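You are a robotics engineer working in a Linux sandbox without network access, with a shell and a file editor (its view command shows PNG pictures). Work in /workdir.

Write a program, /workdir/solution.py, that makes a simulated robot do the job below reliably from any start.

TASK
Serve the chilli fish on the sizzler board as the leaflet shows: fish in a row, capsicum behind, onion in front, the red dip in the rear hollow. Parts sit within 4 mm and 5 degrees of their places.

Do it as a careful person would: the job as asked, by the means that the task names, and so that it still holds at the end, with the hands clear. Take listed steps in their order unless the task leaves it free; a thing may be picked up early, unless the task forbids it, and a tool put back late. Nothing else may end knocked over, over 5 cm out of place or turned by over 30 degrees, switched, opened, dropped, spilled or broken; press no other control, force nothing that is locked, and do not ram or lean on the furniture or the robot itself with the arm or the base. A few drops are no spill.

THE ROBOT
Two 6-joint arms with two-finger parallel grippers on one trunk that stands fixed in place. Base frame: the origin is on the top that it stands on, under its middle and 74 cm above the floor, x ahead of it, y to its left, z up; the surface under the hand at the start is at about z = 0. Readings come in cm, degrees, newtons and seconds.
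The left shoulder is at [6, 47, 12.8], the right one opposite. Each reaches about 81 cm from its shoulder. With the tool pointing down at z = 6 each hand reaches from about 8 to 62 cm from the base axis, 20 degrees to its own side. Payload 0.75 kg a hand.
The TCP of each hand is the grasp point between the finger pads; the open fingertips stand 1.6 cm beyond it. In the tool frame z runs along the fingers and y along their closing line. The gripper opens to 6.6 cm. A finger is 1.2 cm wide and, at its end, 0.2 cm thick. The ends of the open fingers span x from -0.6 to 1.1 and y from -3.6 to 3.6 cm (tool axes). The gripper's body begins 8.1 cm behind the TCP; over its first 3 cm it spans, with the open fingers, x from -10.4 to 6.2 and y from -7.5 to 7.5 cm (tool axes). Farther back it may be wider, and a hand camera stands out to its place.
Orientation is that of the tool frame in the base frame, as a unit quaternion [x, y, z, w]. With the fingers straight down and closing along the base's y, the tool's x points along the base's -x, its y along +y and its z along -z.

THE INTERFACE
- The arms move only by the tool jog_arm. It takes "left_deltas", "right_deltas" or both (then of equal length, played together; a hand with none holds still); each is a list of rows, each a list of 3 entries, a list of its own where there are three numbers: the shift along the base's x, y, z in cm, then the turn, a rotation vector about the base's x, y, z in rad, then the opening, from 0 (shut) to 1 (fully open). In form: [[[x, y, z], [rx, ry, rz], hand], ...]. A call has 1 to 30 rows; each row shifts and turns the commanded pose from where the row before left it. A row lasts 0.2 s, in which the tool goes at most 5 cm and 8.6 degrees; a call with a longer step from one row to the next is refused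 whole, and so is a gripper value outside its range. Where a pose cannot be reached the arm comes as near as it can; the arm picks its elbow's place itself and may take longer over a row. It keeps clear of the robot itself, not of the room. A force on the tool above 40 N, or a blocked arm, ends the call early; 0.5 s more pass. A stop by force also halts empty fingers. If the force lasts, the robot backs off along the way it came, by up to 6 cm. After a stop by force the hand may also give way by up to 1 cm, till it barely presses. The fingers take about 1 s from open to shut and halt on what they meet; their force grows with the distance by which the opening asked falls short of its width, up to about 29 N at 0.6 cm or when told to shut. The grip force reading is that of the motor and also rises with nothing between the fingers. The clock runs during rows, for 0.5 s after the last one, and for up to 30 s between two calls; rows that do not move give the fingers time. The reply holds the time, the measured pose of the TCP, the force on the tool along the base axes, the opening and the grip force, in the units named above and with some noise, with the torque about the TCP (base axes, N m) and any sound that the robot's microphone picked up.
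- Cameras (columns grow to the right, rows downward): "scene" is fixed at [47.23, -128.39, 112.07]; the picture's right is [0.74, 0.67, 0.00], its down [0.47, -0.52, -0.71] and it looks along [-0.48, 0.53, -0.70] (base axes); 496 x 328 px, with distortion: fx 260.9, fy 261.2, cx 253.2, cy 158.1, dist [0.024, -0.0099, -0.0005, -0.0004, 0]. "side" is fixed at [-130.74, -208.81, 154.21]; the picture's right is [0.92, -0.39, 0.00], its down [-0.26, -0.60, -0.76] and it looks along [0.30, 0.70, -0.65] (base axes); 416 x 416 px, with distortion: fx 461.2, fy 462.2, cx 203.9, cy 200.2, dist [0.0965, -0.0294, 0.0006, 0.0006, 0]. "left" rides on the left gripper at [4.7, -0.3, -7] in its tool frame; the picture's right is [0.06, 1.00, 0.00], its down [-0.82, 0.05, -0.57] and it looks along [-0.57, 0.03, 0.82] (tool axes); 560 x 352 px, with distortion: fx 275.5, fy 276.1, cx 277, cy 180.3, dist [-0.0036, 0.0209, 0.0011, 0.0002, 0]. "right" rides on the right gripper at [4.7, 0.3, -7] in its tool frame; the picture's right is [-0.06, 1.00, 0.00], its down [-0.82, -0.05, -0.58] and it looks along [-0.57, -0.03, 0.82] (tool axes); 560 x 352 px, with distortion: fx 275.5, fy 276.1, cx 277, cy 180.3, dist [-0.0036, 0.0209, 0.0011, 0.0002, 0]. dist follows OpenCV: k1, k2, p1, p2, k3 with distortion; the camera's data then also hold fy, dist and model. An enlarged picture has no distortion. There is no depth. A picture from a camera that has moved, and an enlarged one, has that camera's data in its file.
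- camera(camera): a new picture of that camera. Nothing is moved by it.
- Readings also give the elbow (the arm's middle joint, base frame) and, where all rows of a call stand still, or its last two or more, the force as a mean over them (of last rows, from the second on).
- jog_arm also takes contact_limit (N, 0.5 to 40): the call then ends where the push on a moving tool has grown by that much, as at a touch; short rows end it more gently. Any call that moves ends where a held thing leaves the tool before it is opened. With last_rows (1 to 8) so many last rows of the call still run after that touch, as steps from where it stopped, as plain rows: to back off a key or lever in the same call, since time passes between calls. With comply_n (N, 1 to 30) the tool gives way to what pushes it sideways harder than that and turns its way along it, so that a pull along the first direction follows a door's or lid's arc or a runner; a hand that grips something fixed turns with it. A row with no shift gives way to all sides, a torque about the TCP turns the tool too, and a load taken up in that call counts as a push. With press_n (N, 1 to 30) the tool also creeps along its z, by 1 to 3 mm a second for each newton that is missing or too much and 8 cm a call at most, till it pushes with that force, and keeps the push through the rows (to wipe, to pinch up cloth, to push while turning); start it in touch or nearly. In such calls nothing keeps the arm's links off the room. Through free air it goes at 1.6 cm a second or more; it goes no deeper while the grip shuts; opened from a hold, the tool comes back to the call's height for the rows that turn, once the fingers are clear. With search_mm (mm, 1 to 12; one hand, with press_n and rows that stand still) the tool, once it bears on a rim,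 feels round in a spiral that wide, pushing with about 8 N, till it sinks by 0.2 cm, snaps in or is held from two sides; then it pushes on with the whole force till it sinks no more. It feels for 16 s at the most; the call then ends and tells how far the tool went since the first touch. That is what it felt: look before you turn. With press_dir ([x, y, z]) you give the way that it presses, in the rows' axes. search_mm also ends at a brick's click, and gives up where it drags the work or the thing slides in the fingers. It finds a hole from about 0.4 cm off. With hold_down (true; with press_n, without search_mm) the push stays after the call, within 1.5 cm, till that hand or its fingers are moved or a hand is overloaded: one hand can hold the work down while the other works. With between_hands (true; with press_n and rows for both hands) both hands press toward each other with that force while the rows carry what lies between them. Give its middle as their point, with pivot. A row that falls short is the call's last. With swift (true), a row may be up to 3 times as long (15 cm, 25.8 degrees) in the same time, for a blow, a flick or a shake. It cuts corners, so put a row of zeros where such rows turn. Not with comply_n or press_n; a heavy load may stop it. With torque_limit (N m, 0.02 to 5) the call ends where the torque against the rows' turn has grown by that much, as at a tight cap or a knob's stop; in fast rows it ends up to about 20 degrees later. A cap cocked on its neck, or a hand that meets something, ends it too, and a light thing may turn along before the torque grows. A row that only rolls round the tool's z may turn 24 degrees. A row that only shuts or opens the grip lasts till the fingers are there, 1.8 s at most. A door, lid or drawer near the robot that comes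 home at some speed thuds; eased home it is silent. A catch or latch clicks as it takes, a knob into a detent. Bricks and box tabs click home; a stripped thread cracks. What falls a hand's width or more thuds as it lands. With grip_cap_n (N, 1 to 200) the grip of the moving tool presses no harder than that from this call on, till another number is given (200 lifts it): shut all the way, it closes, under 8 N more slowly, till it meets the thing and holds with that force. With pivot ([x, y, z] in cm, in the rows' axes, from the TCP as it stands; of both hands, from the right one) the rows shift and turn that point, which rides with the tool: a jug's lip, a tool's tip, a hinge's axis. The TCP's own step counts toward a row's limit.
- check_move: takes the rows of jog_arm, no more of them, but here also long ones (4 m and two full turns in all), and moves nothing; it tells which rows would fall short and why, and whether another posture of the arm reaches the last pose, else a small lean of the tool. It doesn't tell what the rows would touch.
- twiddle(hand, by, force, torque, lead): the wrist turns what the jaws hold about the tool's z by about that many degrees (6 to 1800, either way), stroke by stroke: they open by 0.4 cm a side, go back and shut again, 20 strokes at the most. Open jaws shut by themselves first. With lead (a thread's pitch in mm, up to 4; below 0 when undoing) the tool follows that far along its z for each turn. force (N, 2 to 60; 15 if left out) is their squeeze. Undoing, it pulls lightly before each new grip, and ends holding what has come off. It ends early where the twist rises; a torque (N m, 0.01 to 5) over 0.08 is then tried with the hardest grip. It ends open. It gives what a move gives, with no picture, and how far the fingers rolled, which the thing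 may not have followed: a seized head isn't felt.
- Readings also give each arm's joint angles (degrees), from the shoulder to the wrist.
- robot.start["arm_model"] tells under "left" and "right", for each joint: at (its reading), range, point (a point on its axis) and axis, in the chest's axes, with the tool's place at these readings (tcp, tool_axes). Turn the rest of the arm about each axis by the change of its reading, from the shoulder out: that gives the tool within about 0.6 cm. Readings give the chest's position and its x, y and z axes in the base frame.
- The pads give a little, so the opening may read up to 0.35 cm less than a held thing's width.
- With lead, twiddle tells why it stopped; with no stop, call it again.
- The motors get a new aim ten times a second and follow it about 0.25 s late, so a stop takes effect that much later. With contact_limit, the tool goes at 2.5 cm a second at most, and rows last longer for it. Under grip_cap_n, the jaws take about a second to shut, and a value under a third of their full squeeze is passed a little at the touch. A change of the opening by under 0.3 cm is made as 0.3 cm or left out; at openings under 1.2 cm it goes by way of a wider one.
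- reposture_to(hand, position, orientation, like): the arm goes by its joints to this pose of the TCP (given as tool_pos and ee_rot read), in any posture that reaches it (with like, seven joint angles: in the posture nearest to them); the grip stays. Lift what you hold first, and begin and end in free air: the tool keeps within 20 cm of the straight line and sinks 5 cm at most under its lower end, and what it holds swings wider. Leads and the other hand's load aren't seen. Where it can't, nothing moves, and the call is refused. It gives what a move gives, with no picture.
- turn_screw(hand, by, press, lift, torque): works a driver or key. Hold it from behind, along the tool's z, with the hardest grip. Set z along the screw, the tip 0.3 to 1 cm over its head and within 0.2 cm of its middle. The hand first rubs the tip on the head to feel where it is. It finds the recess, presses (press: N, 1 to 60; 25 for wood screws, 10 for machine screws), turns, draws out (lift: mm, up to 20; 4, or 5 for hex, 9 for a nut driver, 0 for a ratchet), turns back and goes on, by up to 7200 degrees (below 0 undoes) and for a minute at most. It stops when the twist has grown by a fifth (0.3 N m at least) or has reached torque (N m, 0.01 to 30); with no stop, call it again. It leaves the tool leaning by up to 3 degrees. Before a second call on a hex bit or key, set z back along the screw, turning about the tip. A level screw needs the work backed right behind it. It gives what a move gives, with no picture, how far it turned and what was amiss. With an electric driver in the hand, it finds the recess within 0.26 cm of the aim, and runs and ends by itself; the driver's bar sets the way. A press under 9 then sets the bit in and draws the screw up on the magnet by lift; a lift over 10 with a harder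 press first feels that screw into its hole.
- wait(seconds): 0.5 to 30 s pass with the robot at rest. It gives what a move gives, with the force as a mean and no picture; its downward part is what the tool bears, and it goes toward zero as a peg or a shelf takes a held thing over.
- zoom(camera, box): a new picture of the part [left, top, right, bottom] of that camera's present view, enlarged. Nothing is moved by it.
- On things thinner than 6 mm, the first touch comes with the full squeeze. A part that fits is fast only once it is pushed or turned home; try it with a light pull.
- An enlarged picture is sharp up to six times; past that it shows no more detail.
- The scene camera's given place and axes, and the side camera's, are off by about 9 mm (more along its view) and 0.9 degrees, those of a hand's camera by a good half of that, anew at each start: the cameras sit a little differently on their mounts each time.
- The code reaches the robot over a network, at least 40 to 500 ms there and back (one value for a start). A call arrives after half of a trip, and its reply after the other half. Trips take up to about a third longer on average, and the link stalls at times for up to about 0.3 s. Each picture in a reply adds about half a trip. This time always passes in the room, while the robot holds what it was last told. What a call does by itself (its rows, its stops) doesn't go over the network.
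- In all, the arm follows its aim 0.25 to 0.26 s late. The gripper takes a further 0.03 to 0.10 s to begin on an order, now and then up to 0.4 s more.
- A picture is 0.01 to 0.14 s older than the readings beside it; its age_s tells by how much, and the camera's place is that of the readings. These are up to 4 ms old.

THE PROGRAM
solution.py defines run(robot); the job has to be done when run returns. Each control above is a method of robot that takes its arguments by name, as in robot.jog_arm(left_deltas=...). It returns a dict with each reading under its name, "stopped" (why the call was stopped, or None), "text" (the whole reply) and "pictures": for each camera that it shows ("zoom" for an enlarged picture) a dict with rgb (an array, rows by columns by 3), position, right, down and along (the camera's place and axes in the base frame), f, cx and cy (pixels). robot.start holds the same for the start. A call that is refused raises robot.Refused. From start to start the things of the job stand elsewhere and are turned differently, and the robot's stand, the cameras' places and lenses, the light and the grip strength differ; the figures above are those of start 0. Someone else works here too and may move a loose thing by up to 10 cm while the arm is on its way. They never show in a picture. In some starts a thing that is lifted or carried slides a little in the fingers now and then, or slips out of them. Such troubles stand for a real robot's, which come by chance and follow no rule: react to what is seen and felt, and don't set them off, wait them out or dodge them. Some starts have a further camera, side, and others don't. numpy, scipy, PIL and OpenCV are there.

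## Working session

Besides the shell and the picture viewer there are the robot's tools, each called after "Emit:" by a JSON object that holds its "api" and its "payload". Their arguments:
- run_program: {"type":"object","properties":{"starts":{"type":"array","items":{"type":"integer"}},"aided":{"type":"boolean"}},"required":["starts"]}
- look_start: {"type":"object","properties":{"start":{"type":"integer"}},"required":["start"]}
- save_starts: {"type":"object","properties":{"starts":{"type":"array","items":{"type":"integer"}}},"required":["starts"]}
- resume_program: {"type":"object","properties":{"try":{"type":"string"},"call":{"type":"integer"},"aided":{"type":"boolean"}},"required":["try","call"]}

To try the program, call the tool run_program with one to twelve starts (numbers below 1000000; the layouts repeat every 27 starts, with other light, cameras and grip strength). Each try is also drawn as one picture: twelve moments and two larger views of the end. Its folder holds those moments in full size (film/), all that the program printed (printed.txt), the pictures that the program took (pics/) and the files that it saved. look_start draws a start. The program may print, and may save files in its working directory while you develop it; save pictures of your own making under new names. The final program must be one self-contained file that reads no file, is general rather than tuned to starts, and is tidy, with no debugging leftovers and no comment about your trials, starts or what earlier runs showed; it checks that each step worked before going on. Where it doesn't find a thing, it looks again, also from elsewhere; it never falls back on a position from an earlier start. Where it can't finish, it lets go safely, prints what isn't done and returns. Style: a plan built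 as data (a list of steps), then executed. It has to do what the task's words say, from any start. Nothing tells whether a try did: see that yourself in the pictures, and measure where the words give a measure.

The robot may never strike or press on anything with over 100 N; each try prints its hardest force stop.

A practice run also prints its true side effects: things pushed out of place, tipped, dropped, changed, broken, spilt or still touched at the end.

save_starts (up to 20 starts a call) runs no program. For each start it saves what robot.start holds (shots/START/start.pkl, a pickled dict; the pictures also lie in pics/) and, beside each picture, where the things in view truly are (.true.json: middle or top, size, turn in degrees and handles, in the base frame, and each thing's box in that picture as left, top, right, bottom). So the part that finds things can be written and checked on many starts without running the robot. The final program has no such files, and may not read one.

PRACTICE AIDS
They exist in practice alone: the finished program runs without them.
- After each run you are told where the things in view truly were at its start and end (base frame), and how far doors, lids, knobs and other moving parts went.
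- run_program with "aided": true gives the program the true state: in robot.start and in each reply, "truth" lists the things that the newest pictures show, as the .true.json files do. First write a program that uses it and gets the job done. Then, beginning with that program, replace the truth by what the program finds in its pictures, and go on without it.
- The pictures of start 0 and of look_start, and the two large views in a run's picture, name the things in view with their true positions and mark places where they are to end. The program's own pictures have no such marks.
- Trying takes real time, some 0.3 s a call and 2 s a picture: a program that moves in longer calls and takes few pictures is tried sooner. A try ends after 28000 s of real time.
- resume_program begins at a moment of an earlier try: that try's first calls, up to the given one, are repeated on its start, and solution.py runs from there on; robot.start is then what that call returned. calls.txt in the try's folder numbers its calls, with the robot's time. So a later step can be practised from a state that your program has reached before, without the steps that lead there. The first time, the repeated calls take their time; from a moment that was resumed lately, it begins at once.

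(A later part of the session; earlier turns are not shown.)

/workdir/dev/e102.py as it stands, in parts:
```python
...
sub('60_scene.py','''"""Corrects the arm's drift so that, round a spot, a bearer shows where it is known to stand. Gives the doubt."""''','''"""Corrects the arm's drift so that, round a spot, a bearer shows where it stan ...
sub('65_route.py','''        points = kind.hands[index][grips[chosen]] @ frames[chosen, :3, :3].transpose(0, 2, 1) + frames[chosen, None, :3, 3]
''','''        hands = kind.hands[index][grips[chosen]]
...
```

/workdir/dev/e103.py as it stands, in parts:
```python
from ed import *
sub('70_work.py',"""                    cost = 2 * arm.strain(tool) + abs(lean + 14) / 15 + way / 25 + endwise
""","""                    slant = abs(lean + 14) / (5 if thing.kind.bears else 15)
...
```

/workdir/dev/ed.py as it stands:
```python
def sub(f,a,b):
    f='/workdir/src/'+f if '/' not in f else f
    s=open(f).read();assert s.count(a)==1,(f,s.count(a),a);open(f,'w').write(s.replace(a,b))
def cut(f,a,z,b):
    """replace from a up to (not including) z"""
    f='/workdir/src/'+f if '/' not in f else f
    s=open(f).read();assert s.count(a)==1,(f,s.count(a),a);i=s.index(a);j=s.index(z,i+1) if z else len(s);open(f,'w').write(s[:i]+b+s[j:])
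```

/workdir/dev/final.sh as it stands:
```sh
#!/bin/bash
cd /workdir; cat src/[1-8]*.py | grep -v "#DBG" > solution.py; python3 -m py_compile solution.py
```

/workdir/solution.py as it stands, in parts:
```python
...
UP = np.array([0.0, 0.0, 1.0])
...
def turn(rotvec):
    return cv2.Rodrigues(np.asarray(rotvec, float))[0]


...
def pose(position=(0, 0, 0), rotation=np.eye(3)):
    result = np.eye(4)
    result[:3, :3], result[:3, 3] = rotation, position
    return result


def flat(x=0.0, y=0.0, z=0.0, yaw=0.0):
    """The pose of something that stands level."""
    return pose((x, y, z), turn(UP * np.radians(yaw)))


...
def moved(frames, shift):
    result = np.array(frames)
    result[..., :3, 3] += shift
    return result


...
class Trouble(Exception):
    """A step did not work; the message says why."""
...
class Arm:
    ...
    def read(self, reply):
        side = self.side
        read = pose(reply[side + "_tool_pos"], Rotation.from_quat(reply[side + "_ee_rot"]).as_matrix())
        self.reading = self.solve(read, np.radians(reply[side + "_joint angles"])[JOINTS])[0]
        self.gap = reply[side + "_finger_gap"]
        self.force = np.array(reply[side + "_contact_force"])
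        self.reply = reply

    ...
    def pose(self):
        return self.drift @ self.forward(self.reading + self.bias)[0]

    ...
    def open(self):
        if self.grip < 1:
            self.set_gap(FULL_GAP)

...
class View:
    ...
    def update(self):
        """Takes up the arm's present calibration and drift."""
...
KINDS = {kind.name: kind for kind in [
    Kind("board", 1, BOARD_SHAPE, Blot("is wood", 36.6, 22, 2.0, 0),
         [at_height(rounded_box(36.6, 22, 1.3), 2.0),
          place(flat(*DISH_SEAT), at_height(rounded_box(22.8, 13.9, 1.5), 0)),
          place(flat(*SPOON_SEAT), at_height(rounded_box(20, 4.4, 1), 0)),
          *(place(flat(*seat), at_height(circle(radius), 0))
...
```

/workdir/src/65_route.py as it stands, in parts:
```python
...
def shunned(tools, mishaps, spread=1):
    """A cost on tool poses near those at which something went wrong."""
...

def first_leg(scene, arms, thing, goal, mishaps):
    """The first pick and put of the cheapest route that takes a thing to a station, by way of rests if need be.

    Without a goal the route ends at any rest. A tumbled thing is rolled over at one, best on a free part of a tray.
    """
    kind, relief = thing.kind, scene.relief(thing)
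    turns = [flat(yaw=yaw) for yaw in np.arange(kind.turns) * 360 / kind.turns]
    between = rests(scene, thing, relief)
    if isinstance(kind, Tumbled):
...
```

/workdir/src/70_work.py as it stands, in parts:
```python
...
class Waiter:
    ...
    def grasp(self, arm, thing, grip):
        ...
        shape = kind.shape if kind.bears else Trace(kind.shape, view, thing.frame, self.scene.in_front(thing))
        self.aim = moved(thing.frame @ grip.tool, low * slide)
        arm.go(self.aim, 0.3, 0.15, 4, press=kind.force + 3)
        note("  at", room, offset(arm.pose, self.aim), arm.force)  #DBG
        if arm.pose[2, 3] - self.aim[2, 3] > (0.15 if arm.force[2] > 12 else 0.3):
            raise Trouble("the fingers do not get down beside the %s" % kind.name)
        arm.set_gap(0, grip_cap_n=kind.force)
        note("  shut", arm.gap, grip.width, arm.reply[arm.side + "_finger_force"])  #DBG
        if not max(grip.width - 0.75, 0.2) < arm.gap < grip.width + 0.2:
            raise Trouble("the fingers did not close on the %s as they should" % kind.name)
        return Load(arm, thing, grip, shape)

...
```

```bash
cd /workdir && cat > dev/e105.py <<'EOF'
from ed import *
sub('70_work.py','''        if not max(grip.width - 0.75, 0.2) < arm.gap < grip.width + 0.2:
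            raise Trouble("the fingers did not close on the %s as they should" % kind.name)
''','''        if arm.gap >= grip.width + 0.2:
            self.mishaps += closing_alike(self.aim)
            raise Trouble("something else is between the fingers beside the %s" % kind.name)
        if arm.gap <= max(grip.width - 0.75, 0.2):
            raise Trouble("the fingers did not close on the %s" % kind.name)
''')
sub('65_route.py','''def first_leg(scene,''','''def closing_alike(tool):
    """The tool poses that close along the same line as a given one, at any lean and from either side."""
    return [tool @ pose(rotation=turn([0, np.radians(lean), 0]) @ turn(flip * UP))
            for lean in range(-60, 61, 10) for flip in (0, np.pi)]


def first_leg(scene,''')
EOF
PYTHONPATH=dev python3 dev/e105.py && dev/final.sh && python3 - <<'EOF'
import numpy as np
S={};exec(open('solution.py').read(),S);globals().update({k:v for k,v in S.items() if not k.startswith('__')})
for n in('fish','onion','chilli dip','dish','lime','spoon'):
    k=KINDS[n];g=min(k.grips,key=lambda g:g.cost);F=flat(27,-24,.4,87);M=closing_alike(F@g.tool)+[F@g.tool]
    T=moved(F,[0,-.4,0])@np.array([x.tool for x in k.grips]);c=shunned(T,M)
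    same=np.array([abs(x.tool[:3,1]@g.tool[:3,1])>.97 and np.linalg.norm(x.pinch-g.pinch)<1 for x in k.grips])
    print(n,'same line: %.1f..%.1f'%(c[same].min(),c[same].max()),'other lines: min %.1f'%c[~same].min() if (~same).any() else 'no other')
EOF
diff solution.py dev/final_032.py; awk 'length>120' solution.py | wc -l; grep -cE "note\(|DBG|truth|hook" solution.py; cp solution.py dev/final_038.py
```

```text
fish same line: 0.0..7.0 other lines: min 0.0
onion same line: 0.0..7.0 other lines: min 0.0
chilli dip same line: 0.9..7.0 no other
dish same line: 0.2..7.2 other lines: min 0.0
lime same line: 0.1..7.1 no other
spoon same line: 0.0..7.6 other lines: min 0.0
1405,1410d1404
< def closing_alike(tool):
<     """The tool poses that close along the same line as a given one, at any lean and from either side."""
<     return [tool @ pose(rotation=turn([0, np.radians(lean), 0]) @ turn(flip * UP))
<             for lean in range(-60, 61, 10) for flip in (0, np.pi)]
< 
< 
1764,1768c1758,1759
<         if arm.gap >= grip.width + 0.2:
<             self.mishaps += closing_alike(self.aim)
<             raise Trouble("something else is between the fingers beside the %s" % kind.name)
<         if arm.gap <= max(grip.width - 0.75, 0.2):
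<             raise Trouble("the fingers did not close on the %s" % kind.name)
---
>         if not max(grip.width - 0.75, 0.2) < arm.gap < grip.width + 0.2:
>             raise Trouble("the fingers did not close on the %s as they should" % kind.name)
1992,1995c1983,1986
<     Step("dish", "board", DISH_SEAT, 0.16, 0.95, 1.35),
<     *(Step("fish", "dish", (4.1 * slot, 0, 0.5, 90), 0.25, 3.0, 1.22) for slot in range(-2, 3)),
<     *(Step("capsicum", "dish", (x, 4.1, 0.5, 0), 0.25, 3.0, 1.22) for x in (-4.5, 4.5)),
<     *(Step("onion", "dish", (x, -4.1, 0.5, 0), 0.25, 3.0, 1.22) for x in (-4.5, 4.5)),
---
>     Step("dish", "board", DISH_SEAT, 0.17, 0.9, 1.7),
>     *(Step("fish", "dish", (4.1 * slot, 0, 0.5, 90), 0.25, 3.0, 1.3) for slot in range(-2, 3)),
>     *(Step("capsicum", "dish", (x, 4.1, 0.5, 0), 0.25, 3.0, 1.3) for x in (-4.5, 4.5)),
>     *(Step("onion", "dish", (x, -4.1, 0.5, 0), 0.25, 3.0, 1.3) for x in (-4.5, 4.5)),
0
0
```

Emit:
{"api": "run_program", "payload": {"starts": [1131,1134,1128,1129,1130,1132,1133,1136,1138,1143,1148,1149]}}

```text
start 1131: the program ran to its end; ended at 1792 s after 1039 calls; force stops 0; side effects: none; picture: runs/038_start1131/film.png
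truly, at the start (base frame, cm): wooden sizzler board middle [33.9, 12.8, 1.0], turned -92.0 degrees; black sizzler dish middle [37.5, 50.1, 1.4], turned 0.0 degrees; glazed chilli fish piece middle [27.0, -13.3, 1.6], turned -10.0 degrees; glazed chilli fish piece middle [27.2, -19.7, 1.6], turned 15.0 degrees; glazed chilli fish piece middle [27.0, -26.3, 1.6], turned -20.0 degrees; glazed chilli fish piece middle [33.9, -16.1, 1.6], turned -116.0 degrees; glazed chilli fish piece middle [32.6, -34.4, 1.2], turned -36.0 degrees; capsicum chunk middle [41.0, -13.0, 1.3], turned -75.0 degrees; capsicum chunk middle [41.0, -19.5, 1.3], turned -100.0 degrees; red onion chunk middle [47.5, -13.0, 1.3], turned -75.0 degrees; red onion chunk middle [47.5, -19.5, 1.3], turned -100.0 degrees; glass of chilli dip middle [47.3, 38.6, 2.1], turned -90.0 degrees; glass of soy dip middle [38.3, 38.6, 2.1], turned -90.0 degrees; lime half middle [29.0, 38.6, 1.5], turned -90.0 degrees; black handled serving spoon middle [42.0, -28.3, 1.1], turned -180.0 degrees; white food tray middle [37.5, -20.5, 0.7], turned -90.0 degrees
truly, at the end (base frame, cm): wooden sizzler board middle [33.8, 12.9, 1.0], turned -92.0 degrees; black sizzler dish middle [36.6, 17.3, 2.4], turned -91.0 degrees; glazed chilli fish piece middle [36.9, 25.5, 3.1], turned -2.0 degrees; glazed chilli fish piece middle [36.8, 17.4, 3.1], turned -3.0 degrees; glazed chilli fish piece middle [36.5, 13.3, 3.1], turned -2.0 degrees; glazed chilli fish piece middle [36.5, 21.5, 3.1], turned -2.0 degrees; glazed chilli fish piece middle [36.3, 9.1, 3.1], turned -2.0 degrees; capsicum chunk middle [40.8, 21.6, 2.8], turned -93.0 degrees; capsicum chunk middle [40.7, 12.7, 2.8], turned -91.0 degrees; red onion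 chunk middle [32.7, 22.1, 2.8], turned -92.0 degrees; red onion chunk middle [32.4, 13.1, 2.8], turned -91.0 degrees; glass of chilli dip middle [40.3, -1.1, 3.1], turned -121.0 degrees; glass of soy dip middle [33.2, -1.0, 3.1], turned 49.0 degrees; lime half middle [26.4, -0.9, 2.5], turned -77.0 degrees; black handled serving spoon middle [26.0, 17.8, 2.1], turned -91.0 degrees; yellow napkin middle [36.1, -46.0, 0.6], its own corners [[28.6, -45.8, 0.1], [18.4, -55.4, 0.2], [37.1, -39.8, 0.2], [55.5, -39.3, 0.9]], 54% lying open

start 1134: the program ran to its end; ended at 2114 s after 972 calls; force stops 0; side effects: none; picture: runs/038_start1134/film.png
truly, at the start (base frame, cm): wooden sizzler board middle [36.5, 14.7, 1.0], turned -90.0 degrees; black sizzler dish middle [37.8, 53.8, 1.4], turned 4.0 degrees; glazed chilli fish piece middle [26.7, -15.5, 1.6], turned -8.0 degrees; glazed chilli fish piece middle [27.1, -21.9, 1.6], turned 17.0 degrees; glazed chilli fish piece middle [28.7, -31.3, 1.6], turned 150.0 degrees; glazed chilli fish piece middle [34.0, -15.4, 1.6], turned 12.0 degrees; glazed chilli fish piece middle [34.4, -21.9, 1.6], turned -3.0 degrees; capsicum chunk middle [42.0, -12.5, 1.3], turned 125.0 degrees; capsicum chunk middle [41.8, -24.8, 1.3], turned -178.0 degrees; red onion chunk middle [47.1, -14.3, 1.3], turned -73.0 degrees; red onion chunk middle [48.8, -22.1, 1.3], turned 69.0 degrees; glass of chilli dip middle [48.3, 43.0, 2.1], turned -86.0 degrees; glass of soy dip middle [39.3, 42.4, 2.1], turned -86.0 degrees; lime half middle [30.0, 41.8, 1.5], turned -86.0 degrees; black handled serving spoon middle [42.3, -29.8, 1.1], turned -178.0 degrees; white food tray middle [37.5, -22.2, 0.7], turned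 -88.0 degrees
truly, at the end (base frame, cm): wooden sizzler board middle [36.9, 14.7, 1.0], turned -90.0 degrees; black sizzler dish middle [39.6, 19.2, 2.4], turned -91.0 degrees; glazed chilli fish piece middle [39.8, 27.2, 3.1], turned -1.0 degrees; glazed chilli fish piece middle [39.4, 15.1, 3.1], turned -2.0 degrees; glazed chilli fish piece middle [39.4, 11.0, 3.1], turned -1.0 degrees; glazed chilli fish piece middle [39.6, 23.2, 3.1], turned -1.0 degrees; glazed chilli fish piece middle [39.6, 19.2, 3.1], turned -1.0 degrees; capsicum chunk middle [43.8, 23.7, 2.8], turned -91.0 degrees; capsicum chunk middle [43.5, 14.6, 2.8], turned -91.0 degrees; red onion chunk middle [35.5, 23.8, 2.8], turned -91.0 degrees; red onion chunk middle [35.4, 14.8, 2.8], turned -91.0 degrees; glass of chilli dip middle [43.7, 0.8, 3.1], turned 70.0 degrees; glass of soy dip middle [36.4, 0.9, 3.1], turned -9.0 degrees; lime half middle [29.8, 1.1, 2.5], turned -69.0 degrees; black handled serving spoon middle [29.2, 19.5, 2.1], turned -90.0 degrees; yellow napkin middle [36.1, -46.0, 0.6], its own corners [[28.7, -45.8, 0.1], [18.4, -55.4, 0.2], [37.1, -39.7, 0.2], [55.5, -39.3, 0.9]], 54% lying open

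start 1128: the program ran to its end; ended at 1652 s after 917 calls; force stops 0; side effects: none; picture: runs/038_start1128/film.png
truly, at the start (base frame, cm): wooden sizzler board middle [38.3, 3.0, 1.0], turned -88.0 degrees; black sizzler dish middle [36.6, 42.4, 1.4], turned -1.0 degrees; glazed chilli fish piece middle [27.0, -23.3, 1.6], turned -10.0 degrees; glazed chilli fish piece middle [32.5, -30.2, 1.6], turned -37.0 degrees; glazed chilli fish piece middle [28.5, -38.8, 1.6], turned 71.0 degrees; glazed chilli fish piece middle [34.3, -23.5, 1.6], turned 10.0 degrees; glazed chilli fish piece middle [48.7, -30.4, 1.6], turned 52.0 degrees; capsicum chunk middle [42.5, -25.4, 1.3], turned -39.0 degrees; capsicum chunk middle [39.7, -31.7, 1.3], turned 97.0 degrees; red onion chunk middle [49.7, -21.2, 1.3], turned 153.0 degrees; glass of chilli dip middle [46.2, 30.8, 2.1], turned -91.0 degrees; glass of soy dip middle [37.2, 30.9, 2.1], turned -91.0 degrees; lime half middle [27.9, 31.0, 1.5], turned -91.0 degrees; black handled serving spoon middle [42.0, -38.3, 1.1], turned -180.0 degrees; sizzler leaflet middle [64.1, 9.0, 13.3], turned -92.0 degrees; white food tray middle [37.5, -30.5, 0.7], turned -90.0 degrees
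truly, at the end (base frame, cm): wooden sizzler board middle [38.4, 2.9, 1.0], turned -88.0 degrees; black sizzler dish middle [40.8, 7.4, 2.4], turned -88.0 degrees; glazed chilli fish piece middle [40.8, 11.5, 3.1], turned 0.0 degrees; glazed chilli fish piece middle [41.0, 3.3, 3.1], turned 1.0 degrees; glazed chilli fish piece middle [41.1, -0.7, 3.1], turned 1.0 degrees; glazed chilli fish piece middle [40.8, 15.6, 3.1], turned 2.0 degrees; glazed chilli fish piece middle [41.0, 7.4, 3.1], turned 1.0 degrees; capsicum chunk middle [44.9, 12.1, 2.8], turned -89.0 degrees; capsicum chunk middle [45.1, 3.2, 2.8], turned -89.0 degrees; red onion chunk middle [36.8, 12.0, 2.8], turned -89.0 degrees; red onion chunk middle [37.0, 3.1, 2.8], turned -89.0 degrees; glass of chilli dip middle [45.7, -10.5, 3.1], turned 90.0 degrees; glass of soy dip middle [38.7, -10.9, 3.1], turned 20.0 degrees; lime half middle [31.9, -11.0, 2.5], turned 31.0 degrees; black handled serving spoon middle [30.4, 7.4, 2.1], turned -89.0 degrees; grey serving tray middle [36.5, 38.8, 0.7], turned -91.0 degrees

start 1129: the program ran to its end; ended at 2100 s after 988 calls; force stops 0; side effects: none; picture: runs/038_start1129/film.png
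truly, at the start (base frame, cm): wooden sizzler board middle [34.3, 8.1, 1.0], turned -92.0 degrees; black sizzler dish middle [37.5, 45.1, 1.4], turned 0.0 degrees; glazed chilli fish piece middle [26.5, -21.8, 1.6], turned -11.0 degrees; glazed chilli fish piece middle [26.5, -28.2, 1.6], turned 14.0 degrees; glazed chilli fish piece middle [27.3, -36.3, 1.6], turned -37.0 degrees; glazed chilli fish piece middle [33.8, -22.2, 1.6], turned 9.0 degrees; glazed chilli fish piece middle [33.8, -28.7, 1.6], turned -6.0 degrees; capsicum chunk middle [40.5, -21.8, 1.3], turned -76.0 degrees; capsicum chunk middle [41.5, -30.0, 1.3], turned 140.0 degrees; red onion chunk middle [47.0, -22.0, 1.3], turned -76.0 degrees; red onion chunk middle [46.8, -28.5, 1.3], turned -101.0 degrees; glass of chilli dip middle [47.3, 33.6, 2.1], turned -90.0 degrees; glass of soy dip middle [38.3, 33.6, 2.1], turned -90.0 degrees; lime half middle [29.0, 33.6, 1.5], turned -90.0 degrees; black handled serving spoon middle [41.2, -37.1, 1.1], turned 179.0 degrees; white food tray middle [36.8, -29.3, 0.7], turned -91.0 degrees
truly, at the end (base frame, cm): wooden sizzler board middle [34.3, 8.1, 1.0], turned -92.0 degrees; black sizzler dish middle [37.1, 12.5, 2.4], turned -92.0 degrees; glazed chilli fish piece middle [37.1, 16.6, 3.1], turned -3.0 degrees; glazed chilli fish piece middle [37.0, 8.5, 3.1], turned -3.0 degrees; glazed chilli fish piece middle [36.8, 4.4, 3.1], turned -2.0 degrees; glazed chilli fish piece middle [37.3, 20.7, 3.1], turned -2.0 degrees; glazed chilli fish piece middle [37.0, 12.4, 3.1], turned -2.0 degrees; capsicum chunk middle [41.2, 17.0, 2.8], turned -92.0 degrees; capsicum chunk middle [41.1, 7.9, 2.8], turned -92.0 degrees; red onion chunk middle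 [32.7, 8.3, 2.8], turned -92.0 degrees; red onion chunk middle [33.3, 17.1, 2.8], turned -92.0 degrees; glass of chilli dip middle [40.7, -6.0, 3.1], turned 26.0 degrees; glass of soy dip middle [33.6, -5.8, 3.1], turned -9.0 degrees; lime half middle [26.7, -5.5, 2.5], turned 24.0 degrees; black handled serving spoon middle [26.7, 13.2, 2.1], turned -92.0 degrees; grey serving tray middle [37.6, 41.6, 0.7], turned -90.0 degrees

start 1130: the program ran to its end; ended at 1518 s after 841 calls; force stops 0; side effects: none; picture: runs/038_start1130/film.png
truly, at the start (base frame, cm): wooden sizzler board middle [35.0, 3.7, 1.0], turned -95.0 degrees; black sizzler dish middle [38.2, 42.6, 1.4], turned 2.0 degrees; glazed chilli fish piece middle [27.0, -23.3, 1.6], turned -10.0 degrees; glazed chilli fish piece middle [27.2, -29.7, 1.6], turned 15.0 degrees; glazed chilli fish piece middle [26.9, -40.0, 1.6], turned -174.0 degrees; glazed chilli fish piece middle [34.5, -22.8, 1.6], turned 126.0 degrees; glazed chilli fish piece middle [36.9, -29.6, 1.6], turned 156.0 degrees; capsicum chunk middle [41.0, -23.0, 1.3], turned -75.0 degrees; capsicum chunk middle [49.2, -33.1, 1.3], turned 82.0 degrees; red onion chunk middle [49.8, -21.0, 1.3], turned 158.0 degrees; red onion chunk middle [46.4, -26.9, 1.3], turned -94.0 degrees; glass of chilli dip middle [48.3, 31.4, 2.1], turned -88.0 degrees; glass of soy dip middle [39.3, 31.1, 2.1], turned -88.0 degrees; lime half middle [30.0, 30.8, 1.5], turned -88.0 degrees; black handled serving spoon middle [42.0, -38.3, 1.1], turned -180.0 degrees; sizzler leaflet middle [63.5, 3.0, 13.3], turned -90.0 degrees
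truly, at the end (base frame, cm): wooden sizzler board middle [35.0, 3.7, 1.0], turned -95.0 degrees; black sizzler dish middle [38.0, 7.9, 2.4], turned -94.0 degrees; glazed chilli fish piece middle [38.6, 16.1, 3.1], turned -4.0 degrees; glazed chilli fish piece middle [37.7, 3.8, 3.1], turned -5.0 degrees; glazed chilli fish piece middle [37.3, -0.2, 3.1], turned -5.0 degrees; glazed chilli fish piece middle [38.4, 12.0, 3.1], turned -6.0 degrees; glazed chilli fish piece middle [38.0, 8.1, 3.1], turned -6.0 degrees; capsicum chunk middle [42.4, 12.3, 2.8], turned -95.0 degrees; capsicum chunk middle [41.8, 3.1, 2.8], turned -95.0 degrees; red onion chunk middle [33.5, 3.8, 2.8], turned -95.0 degrees; red onion chunk middle [34.3, 12.9, 2.8], turned -95.0 degrees; glass of chilli dip middle [40.6, -10.6, 3.1], turned -147.0 degrees; glass of soy dip middle [33.6, -10.0, 3.1], turned 105.0 degrees; lime half middle [26.7, -9.5, 2.5], turned 63.0 degrees; black handled serving spoon middle [27.5, 9.1, 2.1], turned -94.0 degrees; grey serving tray middle [38.3, 39.0, 0.7], turned -88.0 degrees

start 1132: the program ran to its end; ended at 1690 s after 882 calls; force stops 0; side effects: none; picture: runs/038_start1132/film.png
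truly, at the start (base frame, cm): wooden sizzler board middle [35.7, 17.0, 1.0], turned -88.0 degrees; black sizzler dish middle [37.3, 54.8, 1.4], turned 0.0 degrees; glazed chilli fish piece middle [27.0, -8.3, 1.6], turned -10.0 degrees; glazed chilli fish piece middle [27.2, -14.7, 1.6], turned 15.0 degrees; glazed chilli fish piece middle [27.4, -24.0, 1.6], turned -64.0 degrees; glazed chilli fish piece middle [39.9, -9.3, 1.6], turned 93.0 degrees; glazed chilli fish piece middle [34.5, -15.0, 1.6], turned -5.0 degrees; capsicum chunk middle [46.8, -7.5, 1.3], turned 38.0 degrees; capsicum chunk middle [46.6, -28.6, 0.9], turned -173.0 degrees; red onion chunk middle [41.2, -16.3, 1.3], turned 51.0 degrees; red onion chunk middle [47.5, -14.5, 1.3], turned -100.0 degrees; glass of chilli dip middle [47.0, 43.3, 2.1], turned -90.0 degrees; glass of soy dip middle [38.0, 43.3, 2.1], turned -90.0 degrees; lime half middle [28.7, 43.4, 1.5], turned -90.0 degrees; black handled serving spoon middle [42.0, -23.3, 1.1], turned -180.0 degrees; white food tray middle [37.5, -15.5, 0.7], turned -90.0 degrees
truly, at the end (base frame, cm): wooden sizzler board middle [36.0, 16.8, 1.0], turned -89.0 degrees; black sizzler dish middle [38.6, 21.4, 2.4], turned -89.0 degrees; glazed chilli fish piece middle [38.5, 29.6, 3.1], turned 0.0 degrees; glazed chilli fish piece middle [38.5, 25.5, 3.1], turned -1.0 degrees; glazed chilli fish piece middle [38.7, 13.3, 3.1], turned 1.0 degrees; glazed chilli fish piece middle [38.4, 21.4, 3.1], turned 0.0 degrees; glazed chilli fish piece middle [38.5, 17.3, 3.1], turned 0.0 degrees; capsicum chunk middle [42.8, 16.9, 2.8], turned -91.0 degrees; red onion chunk middle [34.6, 25.7, 2.8], turned -90.0 degrees; red onion chunk middle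 [34.5, 16.7, 2.8], turned -90.0 degrees; glass of chilli dip middle [43.1, 3.1, 3.1], turned 89.0 degrees; glass of soy dip middle [36.0, 3.1, 3.1], turned -23.0 degrees; lime half middle [29.1, 3.0, 2.5], turned -127.0 degrees; black handled serving spoon middle [28.1, 21.3, 2.1], turned -90.0 degrees; yellow napkin middle [36.1, -41.0, 0.6], its own corners [[28.7, -40.8, 0.1], [18.4, -50.4, 0.2], [37.1, -34.7, 0.2], [55.5, -34.3, 0.9]], 54% lying open; grey serving tray middle [37.2, 51.2, 0.7], turned -90.0 degrees

start 1133: the program ran to its end; ended at 2623 s after 1488 calls; force stops 0; side effects: none; picture: runs/038_start1133/film.png
truly, at the start (base frame, cm): wooden sizzler board middle [36.2, 13.8, 1.0], turned -88.0 degrees; black sizzler dish middle [37.6, 52.1, 1.4], turned -4.0 degrees; glazed chilli fish piece middle [27.1, -16.9, 1.6], turned -4.0 degrees; glazed chilli fish piece middle [28.0, -23.3, 1.6], turned 21.0 degrees; glazed chilli fish piece middle [29.4, -31.2, 1.6], turned -97.0 degrees; glazed chilli fish piece middle [33.6, -14.9, 1.6], turned -106.0 degrees; glazed chilli fish piece middle [35.3, -22.8, 1.6], turned 1.0 degrees; capsicum chunk middle [41.0, -15.1, 1.3], turned -69.0 degrees; capsicum chunk middle [41.7, -21.6, 1.3], turned -94.0 degrees; red onion chunk middle [47.4, -14.4, 1.3], turned -69.0 degrees; red onion chunk middle [48.1, -20.9, 1.3], turned -94.0 degrees; glass of chilli dip middle [46.5, 39.9, 2.1], turned -94.0 degrees; glass of soy dip middle [37.5, 40.5, 2.1], turned -94.0 degrees; lime half middle [28.3, 41.3, 1.5], turned -94.0 degrees; black handled serving spoon middle [44.6, -33.4, 1.3], turned 161.0 degrees; white food tray middle [38.3, -23.0, 0.7], turned -84.0 degrees
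truly, at the end (base frame, cm): wooden sizzler board middle [36.2, 13.8, 1.0], turned -88.0 degrees; black sizzler dish middle [38.7, 18.4, 2.4], turned -88.0 degrees; glazed chilli fish piece middle [38.5, 26.6, 3.1], turned 1.0 degrees; glazed chilli fish piece middle [38.8, 18.2, 3.1], turned 3.0 degrees; glazed chilli fish piece middle [38.9, 10.3, 3.1], turned 0.0 degrees; glazed chilli fish piece middle [38.9, 14.2, 3.1], turned 2.0 degrees; glazed chilli fish piece middle [38.6, 22.5, 3.1], turned 3.0 degrees; capsicum chunk middle [42.7, 23.0, 2.8], turned -88.0 degrees; capsicum chunk middle [43.1, 14.1, 2.8], turned -88.0 degrees; red onion chunk middle [34.5, 22.7, 2.8], turned -88.0 degrees; red onion chunk middle [34.7, 13.8, 2.8], turned -88.0 degrees; glass of chilli dip middle [30.3, -7.9, 2.3], turned -108.0 degrees; glass of soy dip middle [36.6, -0.1, 3.1], turned -26.0 degrees; lime half middle [29.7, -0.2, 2.5], turned 56.0 degrees; black handled serving spoon middle [28.3, 18.4, 2.1], turned -88.0 degrees; yellow napkin middle [36.1, -46.0, 0.6], its own corners [[28.7, -45.8, 0.1], [18.4, -55.4, 0.2], [37.1, -39.7, 0.2], [55.5, -39.3, 0.9]], 54% lying open
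Not done: chilli dip on the board at (13.8, 6.8): no chilli dip is to be seen

start 1136: the program ran to its end; ended at 1616 s after 949 calls; force stops 0; side effects: none; picture: runs/038_start1136/film.png
truly, at the start (base frame, cm): wooden sizzler board middle [35.6, 7.4, 1.0], turned -93.0 degrees; black sizzler dish middle [39.2, 48.6, 1.4], turned -3.0 degrees; glazed chilli fish piece middle [27.9, -22.9, 1.6], turned -8.0 degrees; glazed chilli fish piece middle [28.3, -29.3, 1.6], turned 17.0 degrees; glazed chilli fish piece middle [28.3, -35.9, 1.6], turned -18.0 degrees; glazed chilli fish piece middle [35.2, -22.9, 1.6], turned 12.0 degrees; glazed chilli fish piece middle [35.6, -29.4, 1.6], turned -3.0 degrees; capsicum chunk middle [41.9, -22.2, 1.3], turned -73.0 degrees; capsicum chunk middle [42.1, -28.7, 1.3], turned -98.0 degrees; red onion chunk middle [47.2, -25.6, 1.3], turned -106.0 degrees; red onion chunk middle [49.2, -30.6, 1.3], turned 2.0 degrees; glass of chilli dip middle [48.3, 36.6, 2.1], turned -93.0 degrees; glass of soy dip middle [39.3, 37.1, 2.1], turned -93.0 degrees; lime half middle [30.1, 37.6, 1.5], turned -93.0 degrees; black handled serving spoon middle [43.3, -37.5, 1.1], turned -178.0 degrees; white food tray middle [38.6, -29.8, 0.7], turned -88.0 degrees
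truly, at the end (base frame, cm): wooden sizzler board middle [35.6, 7.4, 1.0], turned -93.0 degrees; black sizzler dish middle [38.5, 11.6, 2.4], turned -93.0 degrees; glazed chilli fish piece middle [38.2, 7.6, 3.1], turned -6.0 degrees; glazed chilli fish piece middle [37.9, 3.5, 3.1], turned -4.0 degrees; capsicum chunk middle [42.3, 7.0, 2.8], turned -94.0 degrees; red onion chunk middle [34.0, 7.5, 2.8], turned -94.0 degrees; glass of chilli dip middle [41.7, -6.9, 3.1], turned 18.0 degrees; glass of soy dip middle [34.5, -6.3, 3.1], turned 33.0 degrees; lime half middle [27.7, -6.0, 2.5], turned 44.0 degrees; black handled serving spoon middle [28.2, 12.5, 2.1], turned -94.0 degrees; grey serving tray middle [39.0, 45.0, 0.7], turned -93.0 degrees; yellow napkin middle [36.1, -51.0, 0.6], its own corners [[28.6, -50.8, 0.1], [18.4, -60.4, 0.2], [37.1, -44.8, 0.2], [55.5, -44.3, 0.9]], 54% lying open; white food tray middle [38.6, -29.8, 0.7], turned -88.0 degrees

start 1138: the program ran to its end; ended at 1905 s after 1049 calls; force stops 0; side effects: none; picture: runs/038_start1138/film.png
truly, at the start (base frame, cm): wooden sizzler board middle [36.3, 2.2, 1.0], turned -87.0 degrees; black sizzler dish middle [36.6, 42.7, 1.4], turned -2.0 degrees; glazed chilli fish piece middle [40.9, -29.2, 1.6], turned -176.0 degrees; glazed chilli fish piece middle [27.8, -32.3, 1.6], turned 18.0 degrees; glazed chilli fish piece middle [29.2, -41.8, 1.6], turned 1.0 degrees; glazed chilli fish piece middle [34.4, -22.6, 1.6], turned -167.0 degrees; glazed chilli fish piece middle [26.8, -23.9, 1.6], turned 86.0 degrees; capsicum chunk middle [41.7, -23.4, 1.3], turned -171.0 degrees; capsicum chunk middle [41.9, -34.4, 1.3], turned 75.0 degrees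; red onion chunk middle [47.7, -24.5, 1.3], turned -72.0 degrees; red onion chunk middle [47.0, -29.8, 1.3], turned 174.0 degrees; glass of chilli dip middle [46.0, 30.8, 2.1], turned -92.0 degrees; glass of soy dip middle [37.0, 31.1, 2.1], turned -92.0 degrees; lime half middle [27.7, 31.5, 1.5], turned -92.0 degrees; black handled serving spoon middle [43.0, -40.1, 1.1], turned -177.0 degrees; sizzler leaflet middle [63.8, 3.4, 13.3], turned -90.0 degrees
truly, at the end (base frame, cm): wooden sizzler board middle [36.3, 2.2, 1.0], turned -87.0 degrees; black sizzler dish middle [38.8, 7.0, 2.4], turned -87.0 degrees; glazed chilli fish piece middle [38.5, 11.0, 3.1], turned 3.0 degrees; glazed chilli fish piece middle [38.7, 7.1, 3.1], turned 2.0 degrees; glazed chilli fish piece middle [38.9, 3.0, 3.1], turned 2.0 degrees; glazed chilli fish piece middle [38.3, 14.9, 3.1], turned 3.0 degrees; glazed chilli fish piece middle [39.2, -1.1, 3.1], turned 2.0 degrees; capsicum chunk middle [42.5, 11.8, 2.8], turned -87.0 degrees; capsicum chunk middle [43.0, 2.8, 2.8], turned -87.0 degrees; red onion chunk middle [34.5, 11.3, 2.8], turned -88.0 degrees; red onion chunk middle [34.8, 2.4, 2.8], turned -87.0 degrees; glass of chilli dip middle [44.0, -11.2, 3.1], turned 79.0 degrees; glass of soy dip middle [37.0, -11.5, 3.1], turned 18.0 degrees; lime half middle [30.3, -12.0, 2.5], turned 47.0 degrees; black handled serving spoon middle [28.4, 6.5, 2.1], turned -87.0 degrees; grey serving tray middle [36.5, 39.1, 0.7], turned -92.0 degrees

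start 1143: the program ran to its end; ended at 1638 s after 907 calls; force stops 0; side effects: none; picture: runs/038_start1143/film.png
truly, at the start (base frame, cm): wooden sizzler board middle [35.2, 3.7, 1.0], turned -85.0 degrees; black sizzler dish middle [38.6, 45.0, 1.4], turned -11.0 degrees; glazed chilli fish piece middle [38.8, -37.2, 1.6], turned 37.0 degrees; glazed chilli fish piece middle [27.2, -29.7, 1.6], turned 15.0 degrees; glazed chilli fish piece middle [27.8, -21.0, 1.6], turned 15.0 degrees; glazed chilli fish piece middle [34.3, -23.5, 1.6], turned 10.0 degrees; glazed chilli fish piece middle [34.5, -30.0, 1.6], turned -5.0 degrees; capsicum chunk middle [42.3, -21.2, 1.3], turned 125.0 degrees; capsicum chunk middle [30.8, -36.4, 1.3], turned -91.0 degrees; red onion chunk middle [42.4, -29.9, 1.3], turned 134.0 degrees; red onion chunk middle [47.5, -29.5, 1.3], turned -100.0 degrees; glass of chilli dip middle [46.1, 31.8, 2.1], turned -101.0 degrees; glass of soy dip middle [37.2, 33.5, 2.1], turned -101.0 degrees; lime half middle [28.1, 35.3, 1.5], turned -101.0 degrees; black handled serving spoon middle [47.7, -43.7, 0.7], turned 179.0 degrees; white food tray middle [37.5, -30.5, 0.7], turned -90.0 degrees
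truly, at the end (base frame, cm): wooden sizzler board middle [35.3, 3.7, 1.0], turned -85.0 degrees; black sizzler dish middle [37.5, 8.3, 2.5], turned -84.0 degrees; glazed chilli fish piece middle [37.9, 4.5, 3.2], turned 5.0 degrees; glazed chilli fish piece middle [37.5, 8.5, 3.2], turned 4.0 degrees; glazed chilli fish piece middle [38.4, 0.3, 3.2], turned 5.0 degrees; glazed chilli fish piece middle [36.8, 16.5, 3.2], turned 5.0 degrees; glazed chilli fish piece middle [37.1, 12.4, 3.2], turned 5.0 degrees; capsicum chunk middle [41.2, 13.3, 2.8], turned -84.0 degrees; capsicum chunk middle [41.9, 4.2, 2.8], turned -85.0 degrees; red onion chunk middle [33.0, 12.5, 2.8], turned -85.0 degrees; red onion chunk middle [33.9, 3.7, 2.8], turned -83.0 degrees; glass of chilli dip middle [43.5, -9.4, 3.1], turned 65.0 degrees; glass of soy dip middle [36.5, -10.1, 3.1], turned 55.0 degrees; lime half middle [29.7, -10.7, 2.5], turned 22.0 degrees; black handled serving spoon middle [27.1, 7.5, 2.1], turned -84.0 degrees; grey serving tray middle [37.9, 41.5, 0.7], turned -101.0 degrees

start 1148: the program ran to its end; ended at 1683 s after 940 calls; force stops 0; side effects: none; picture: runs/038_start1148/film.png
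truly, at the start (base frame, cm): wooden sizzler board middle [35.5, 8.8, 1.0], turned -88.0 degrees; black sizzler dish middle [37.5, 45.1, 1.4], turned 0.0 degrees; glazed chilli fish piece middle [27.2, -20.4, 1.6], turned -7.0 degrees; glazed chilli fish piece middle [27.7, -26.8, 1.6], turned 18.0 degrees; glazed chilli fish piece middle [27.9, -33.4, 1.6], turned -17.0 degrees; glazed chilli fish piece middle [34.5, -20.3, 1.6], turned 13.0 degrees; glazed chilli fish piece middle [35.0, -26.7, 1.6], turned -2.0 degrees; capsicum chunk middle [41.0, -20.6, 1.3], turned -85.0 degrees; capsicum chunk middle [41.5, -25.9, 1.3], turned -97.0 degrees; red onion chunk middle [49.7, -19.6, 1.3], turned -113.0 degrees; red onion chunk middle [48.0, -25.6, 1.3], turned -97.0 degrees; glass of chilli dip middle [47.3, 33.6, 2.1], turned -90.0 degrees; glass of soy dip middle [38.3, 33.6, 2.1], turned -90.0 degrees; lime half middle [29.0, 33.6, 1.5], turned -90.0 degrees; black handled serving spoon middle [42.9, -34.7, 1.1], turned -177.0 degrees; white food tray middle [38.1, -27.1, 0.7], turned -87.0 degrees
truly, at the end (base frame, cm): wooden sizzler board middle [35.9, 8.6, 1.0], turned -89.0 degrees; black sizzler dish middle [38.6, 13.1, 2.4], turned -89.0 degrees; glazed chilli fish piece middle [38.6, 17.2, 3.1], turned 1.0 degrees; glazed chilli fish piece middle [38.5, 9.1, 3.1], turned -1.0 degrees; glazed chilli fish piece middle [38.6, 5.1, 3.1], turned 0.0 degrees; glazed chilli fish piece middle [38.5, 21.3, 3.1], turned 1.0 degrees; glazed chilli fish piece middle [38.5, 13.1, 3.1], turned 1.0 degrees; capsicum chunk middle [42.7, 17.6, 2.8], turned -89.0 degrees; capsicum chunk middle [42.8, 8.8, 2.8], turned -90.0 degrees; red onion chunk middle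 [34.5, 8.8, 2.8], turned -90.0 degrees; red onion chunk middle [34.4, 17.5, 2.8], turned -89.0 degrees; glass of chilli dip middle [42.9, -5.2, 3.1], turned -143.0 degrees; glass of soy dip middle [35.9, -5.1, 3.1], turned -18.0 degrees; lime half middle [29.1, -5.4, 2.5], turned -128.0 degrees; black handled serving spoon middle [28.1, 13.4, 2.1], turned -90.0 degrees; grey serving tray middle [37.5, 41.5, 0.7], turned -90.0 degrees

start 1149: the program ran to its end; ended at 1840 s after 898 calls; force stops 0; side effects: none; picture: runs/038_start1149/film.png
truly, at the start (base frame, cm): wooden sizzler board middle [35.6, 13.5, 1.0], turned -91.0 degrees; black sizzler dish middle [38.2, 54.9, 1.4], turned -3.0 degrees; glazed chilli fish piece middle [27.2, -16.0, 1.6], turned -12.0 degrees; glazed chilli fish piece middle [27.2, -22.4, 1.6], turned 13.0 degrees; glazed chilli fish piece middle [26.9, -29.0, 1.6], turned -22.0 degrees; glazed chilli fish piece middle [34.5, -16.4, 1.6], turned 8.0 degrees; glazed chilli fish piece middle [35.6, -22.2, 1.6], turned -106.0 degrees; capsicum chunk middle [40.2, -13.5, 1.3], turned -108.0 degrees; capsicum chunk middle [41.0, -22.6, 1.3], turned -102.0 degrees; red onion chunk middle [47.7, -16.3, 1.3], turned -77.0 degrees; red onion chunk middle [47.5, -22.8, 1.3], turned -102.0 degrees; glass of chilli dip middle [47.4, 42.9, 2.1], turned -93.0 degrees; glass of soy dip middle [38.4, 43.4, 2.1], turned -93.0 degrees; lime half middle [29.1, 43.8, 1.5], turned -93.0 degrees; black handled serving spoon middle [41.8, -31.4, 1.1], turned 178.0 degrees; white food tray middle [37.5, -23.5, 0.7], turned -92.0 degrees
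truly, at the end (base frame, cm): wooden sizzler board middle [35.6, 13.5, 1.0], turned -91.0 degrees; black sizzler dish middle [38.5, 17.8, 2.4], turned -91.0 degrees; glazed chilli fish piece middle [38.8, 25.9, 3.1], turned -3.0 degrees; glazed chilli fish piece middle [38.4, 13.6, 3.1], turned -2.0 degrees; glazed chilli fish piece middle [38.3, 9.9, 3.1], turned -2.0 degrees; glazed chilli fish piece middle [38.5, 21.8, 3.1], turned -2.0 degrees; glazed chilli fish piece middle [38.4, 17.6, 3.1], turned -2.0 degrees; red onion chunk middle [34.4, 13.4, 2.8], turned -91.0 degrees; glass of chilli dip middle [42.2, -0.5, 3.1], turned 67.0 degrees; glass of soy dip middle [35.2, -0.4, 3.1], turned -22.0 degrees; lime half middle [28.4, -0.3, 2.5], turned 49.0 degrees; black handled serving spoon middle [28.0, 18.6, 2.1], turned -91.0 degrees; yellow napkin middle [36.1, -46.0, 0.6], its own corners [[28.6, -45.8, 0.1], [18.4, -55.4, 0.2], [37.1, -39.8, 0.2], [55.5, -39.3, 0.9]], 54% lying open; grey serving tray middle [38.0, 51.3, 0.7], turned -93.0 degrees; white food tray middle [37.5, -23.5, 0.7], turned -91.0 degrees
```

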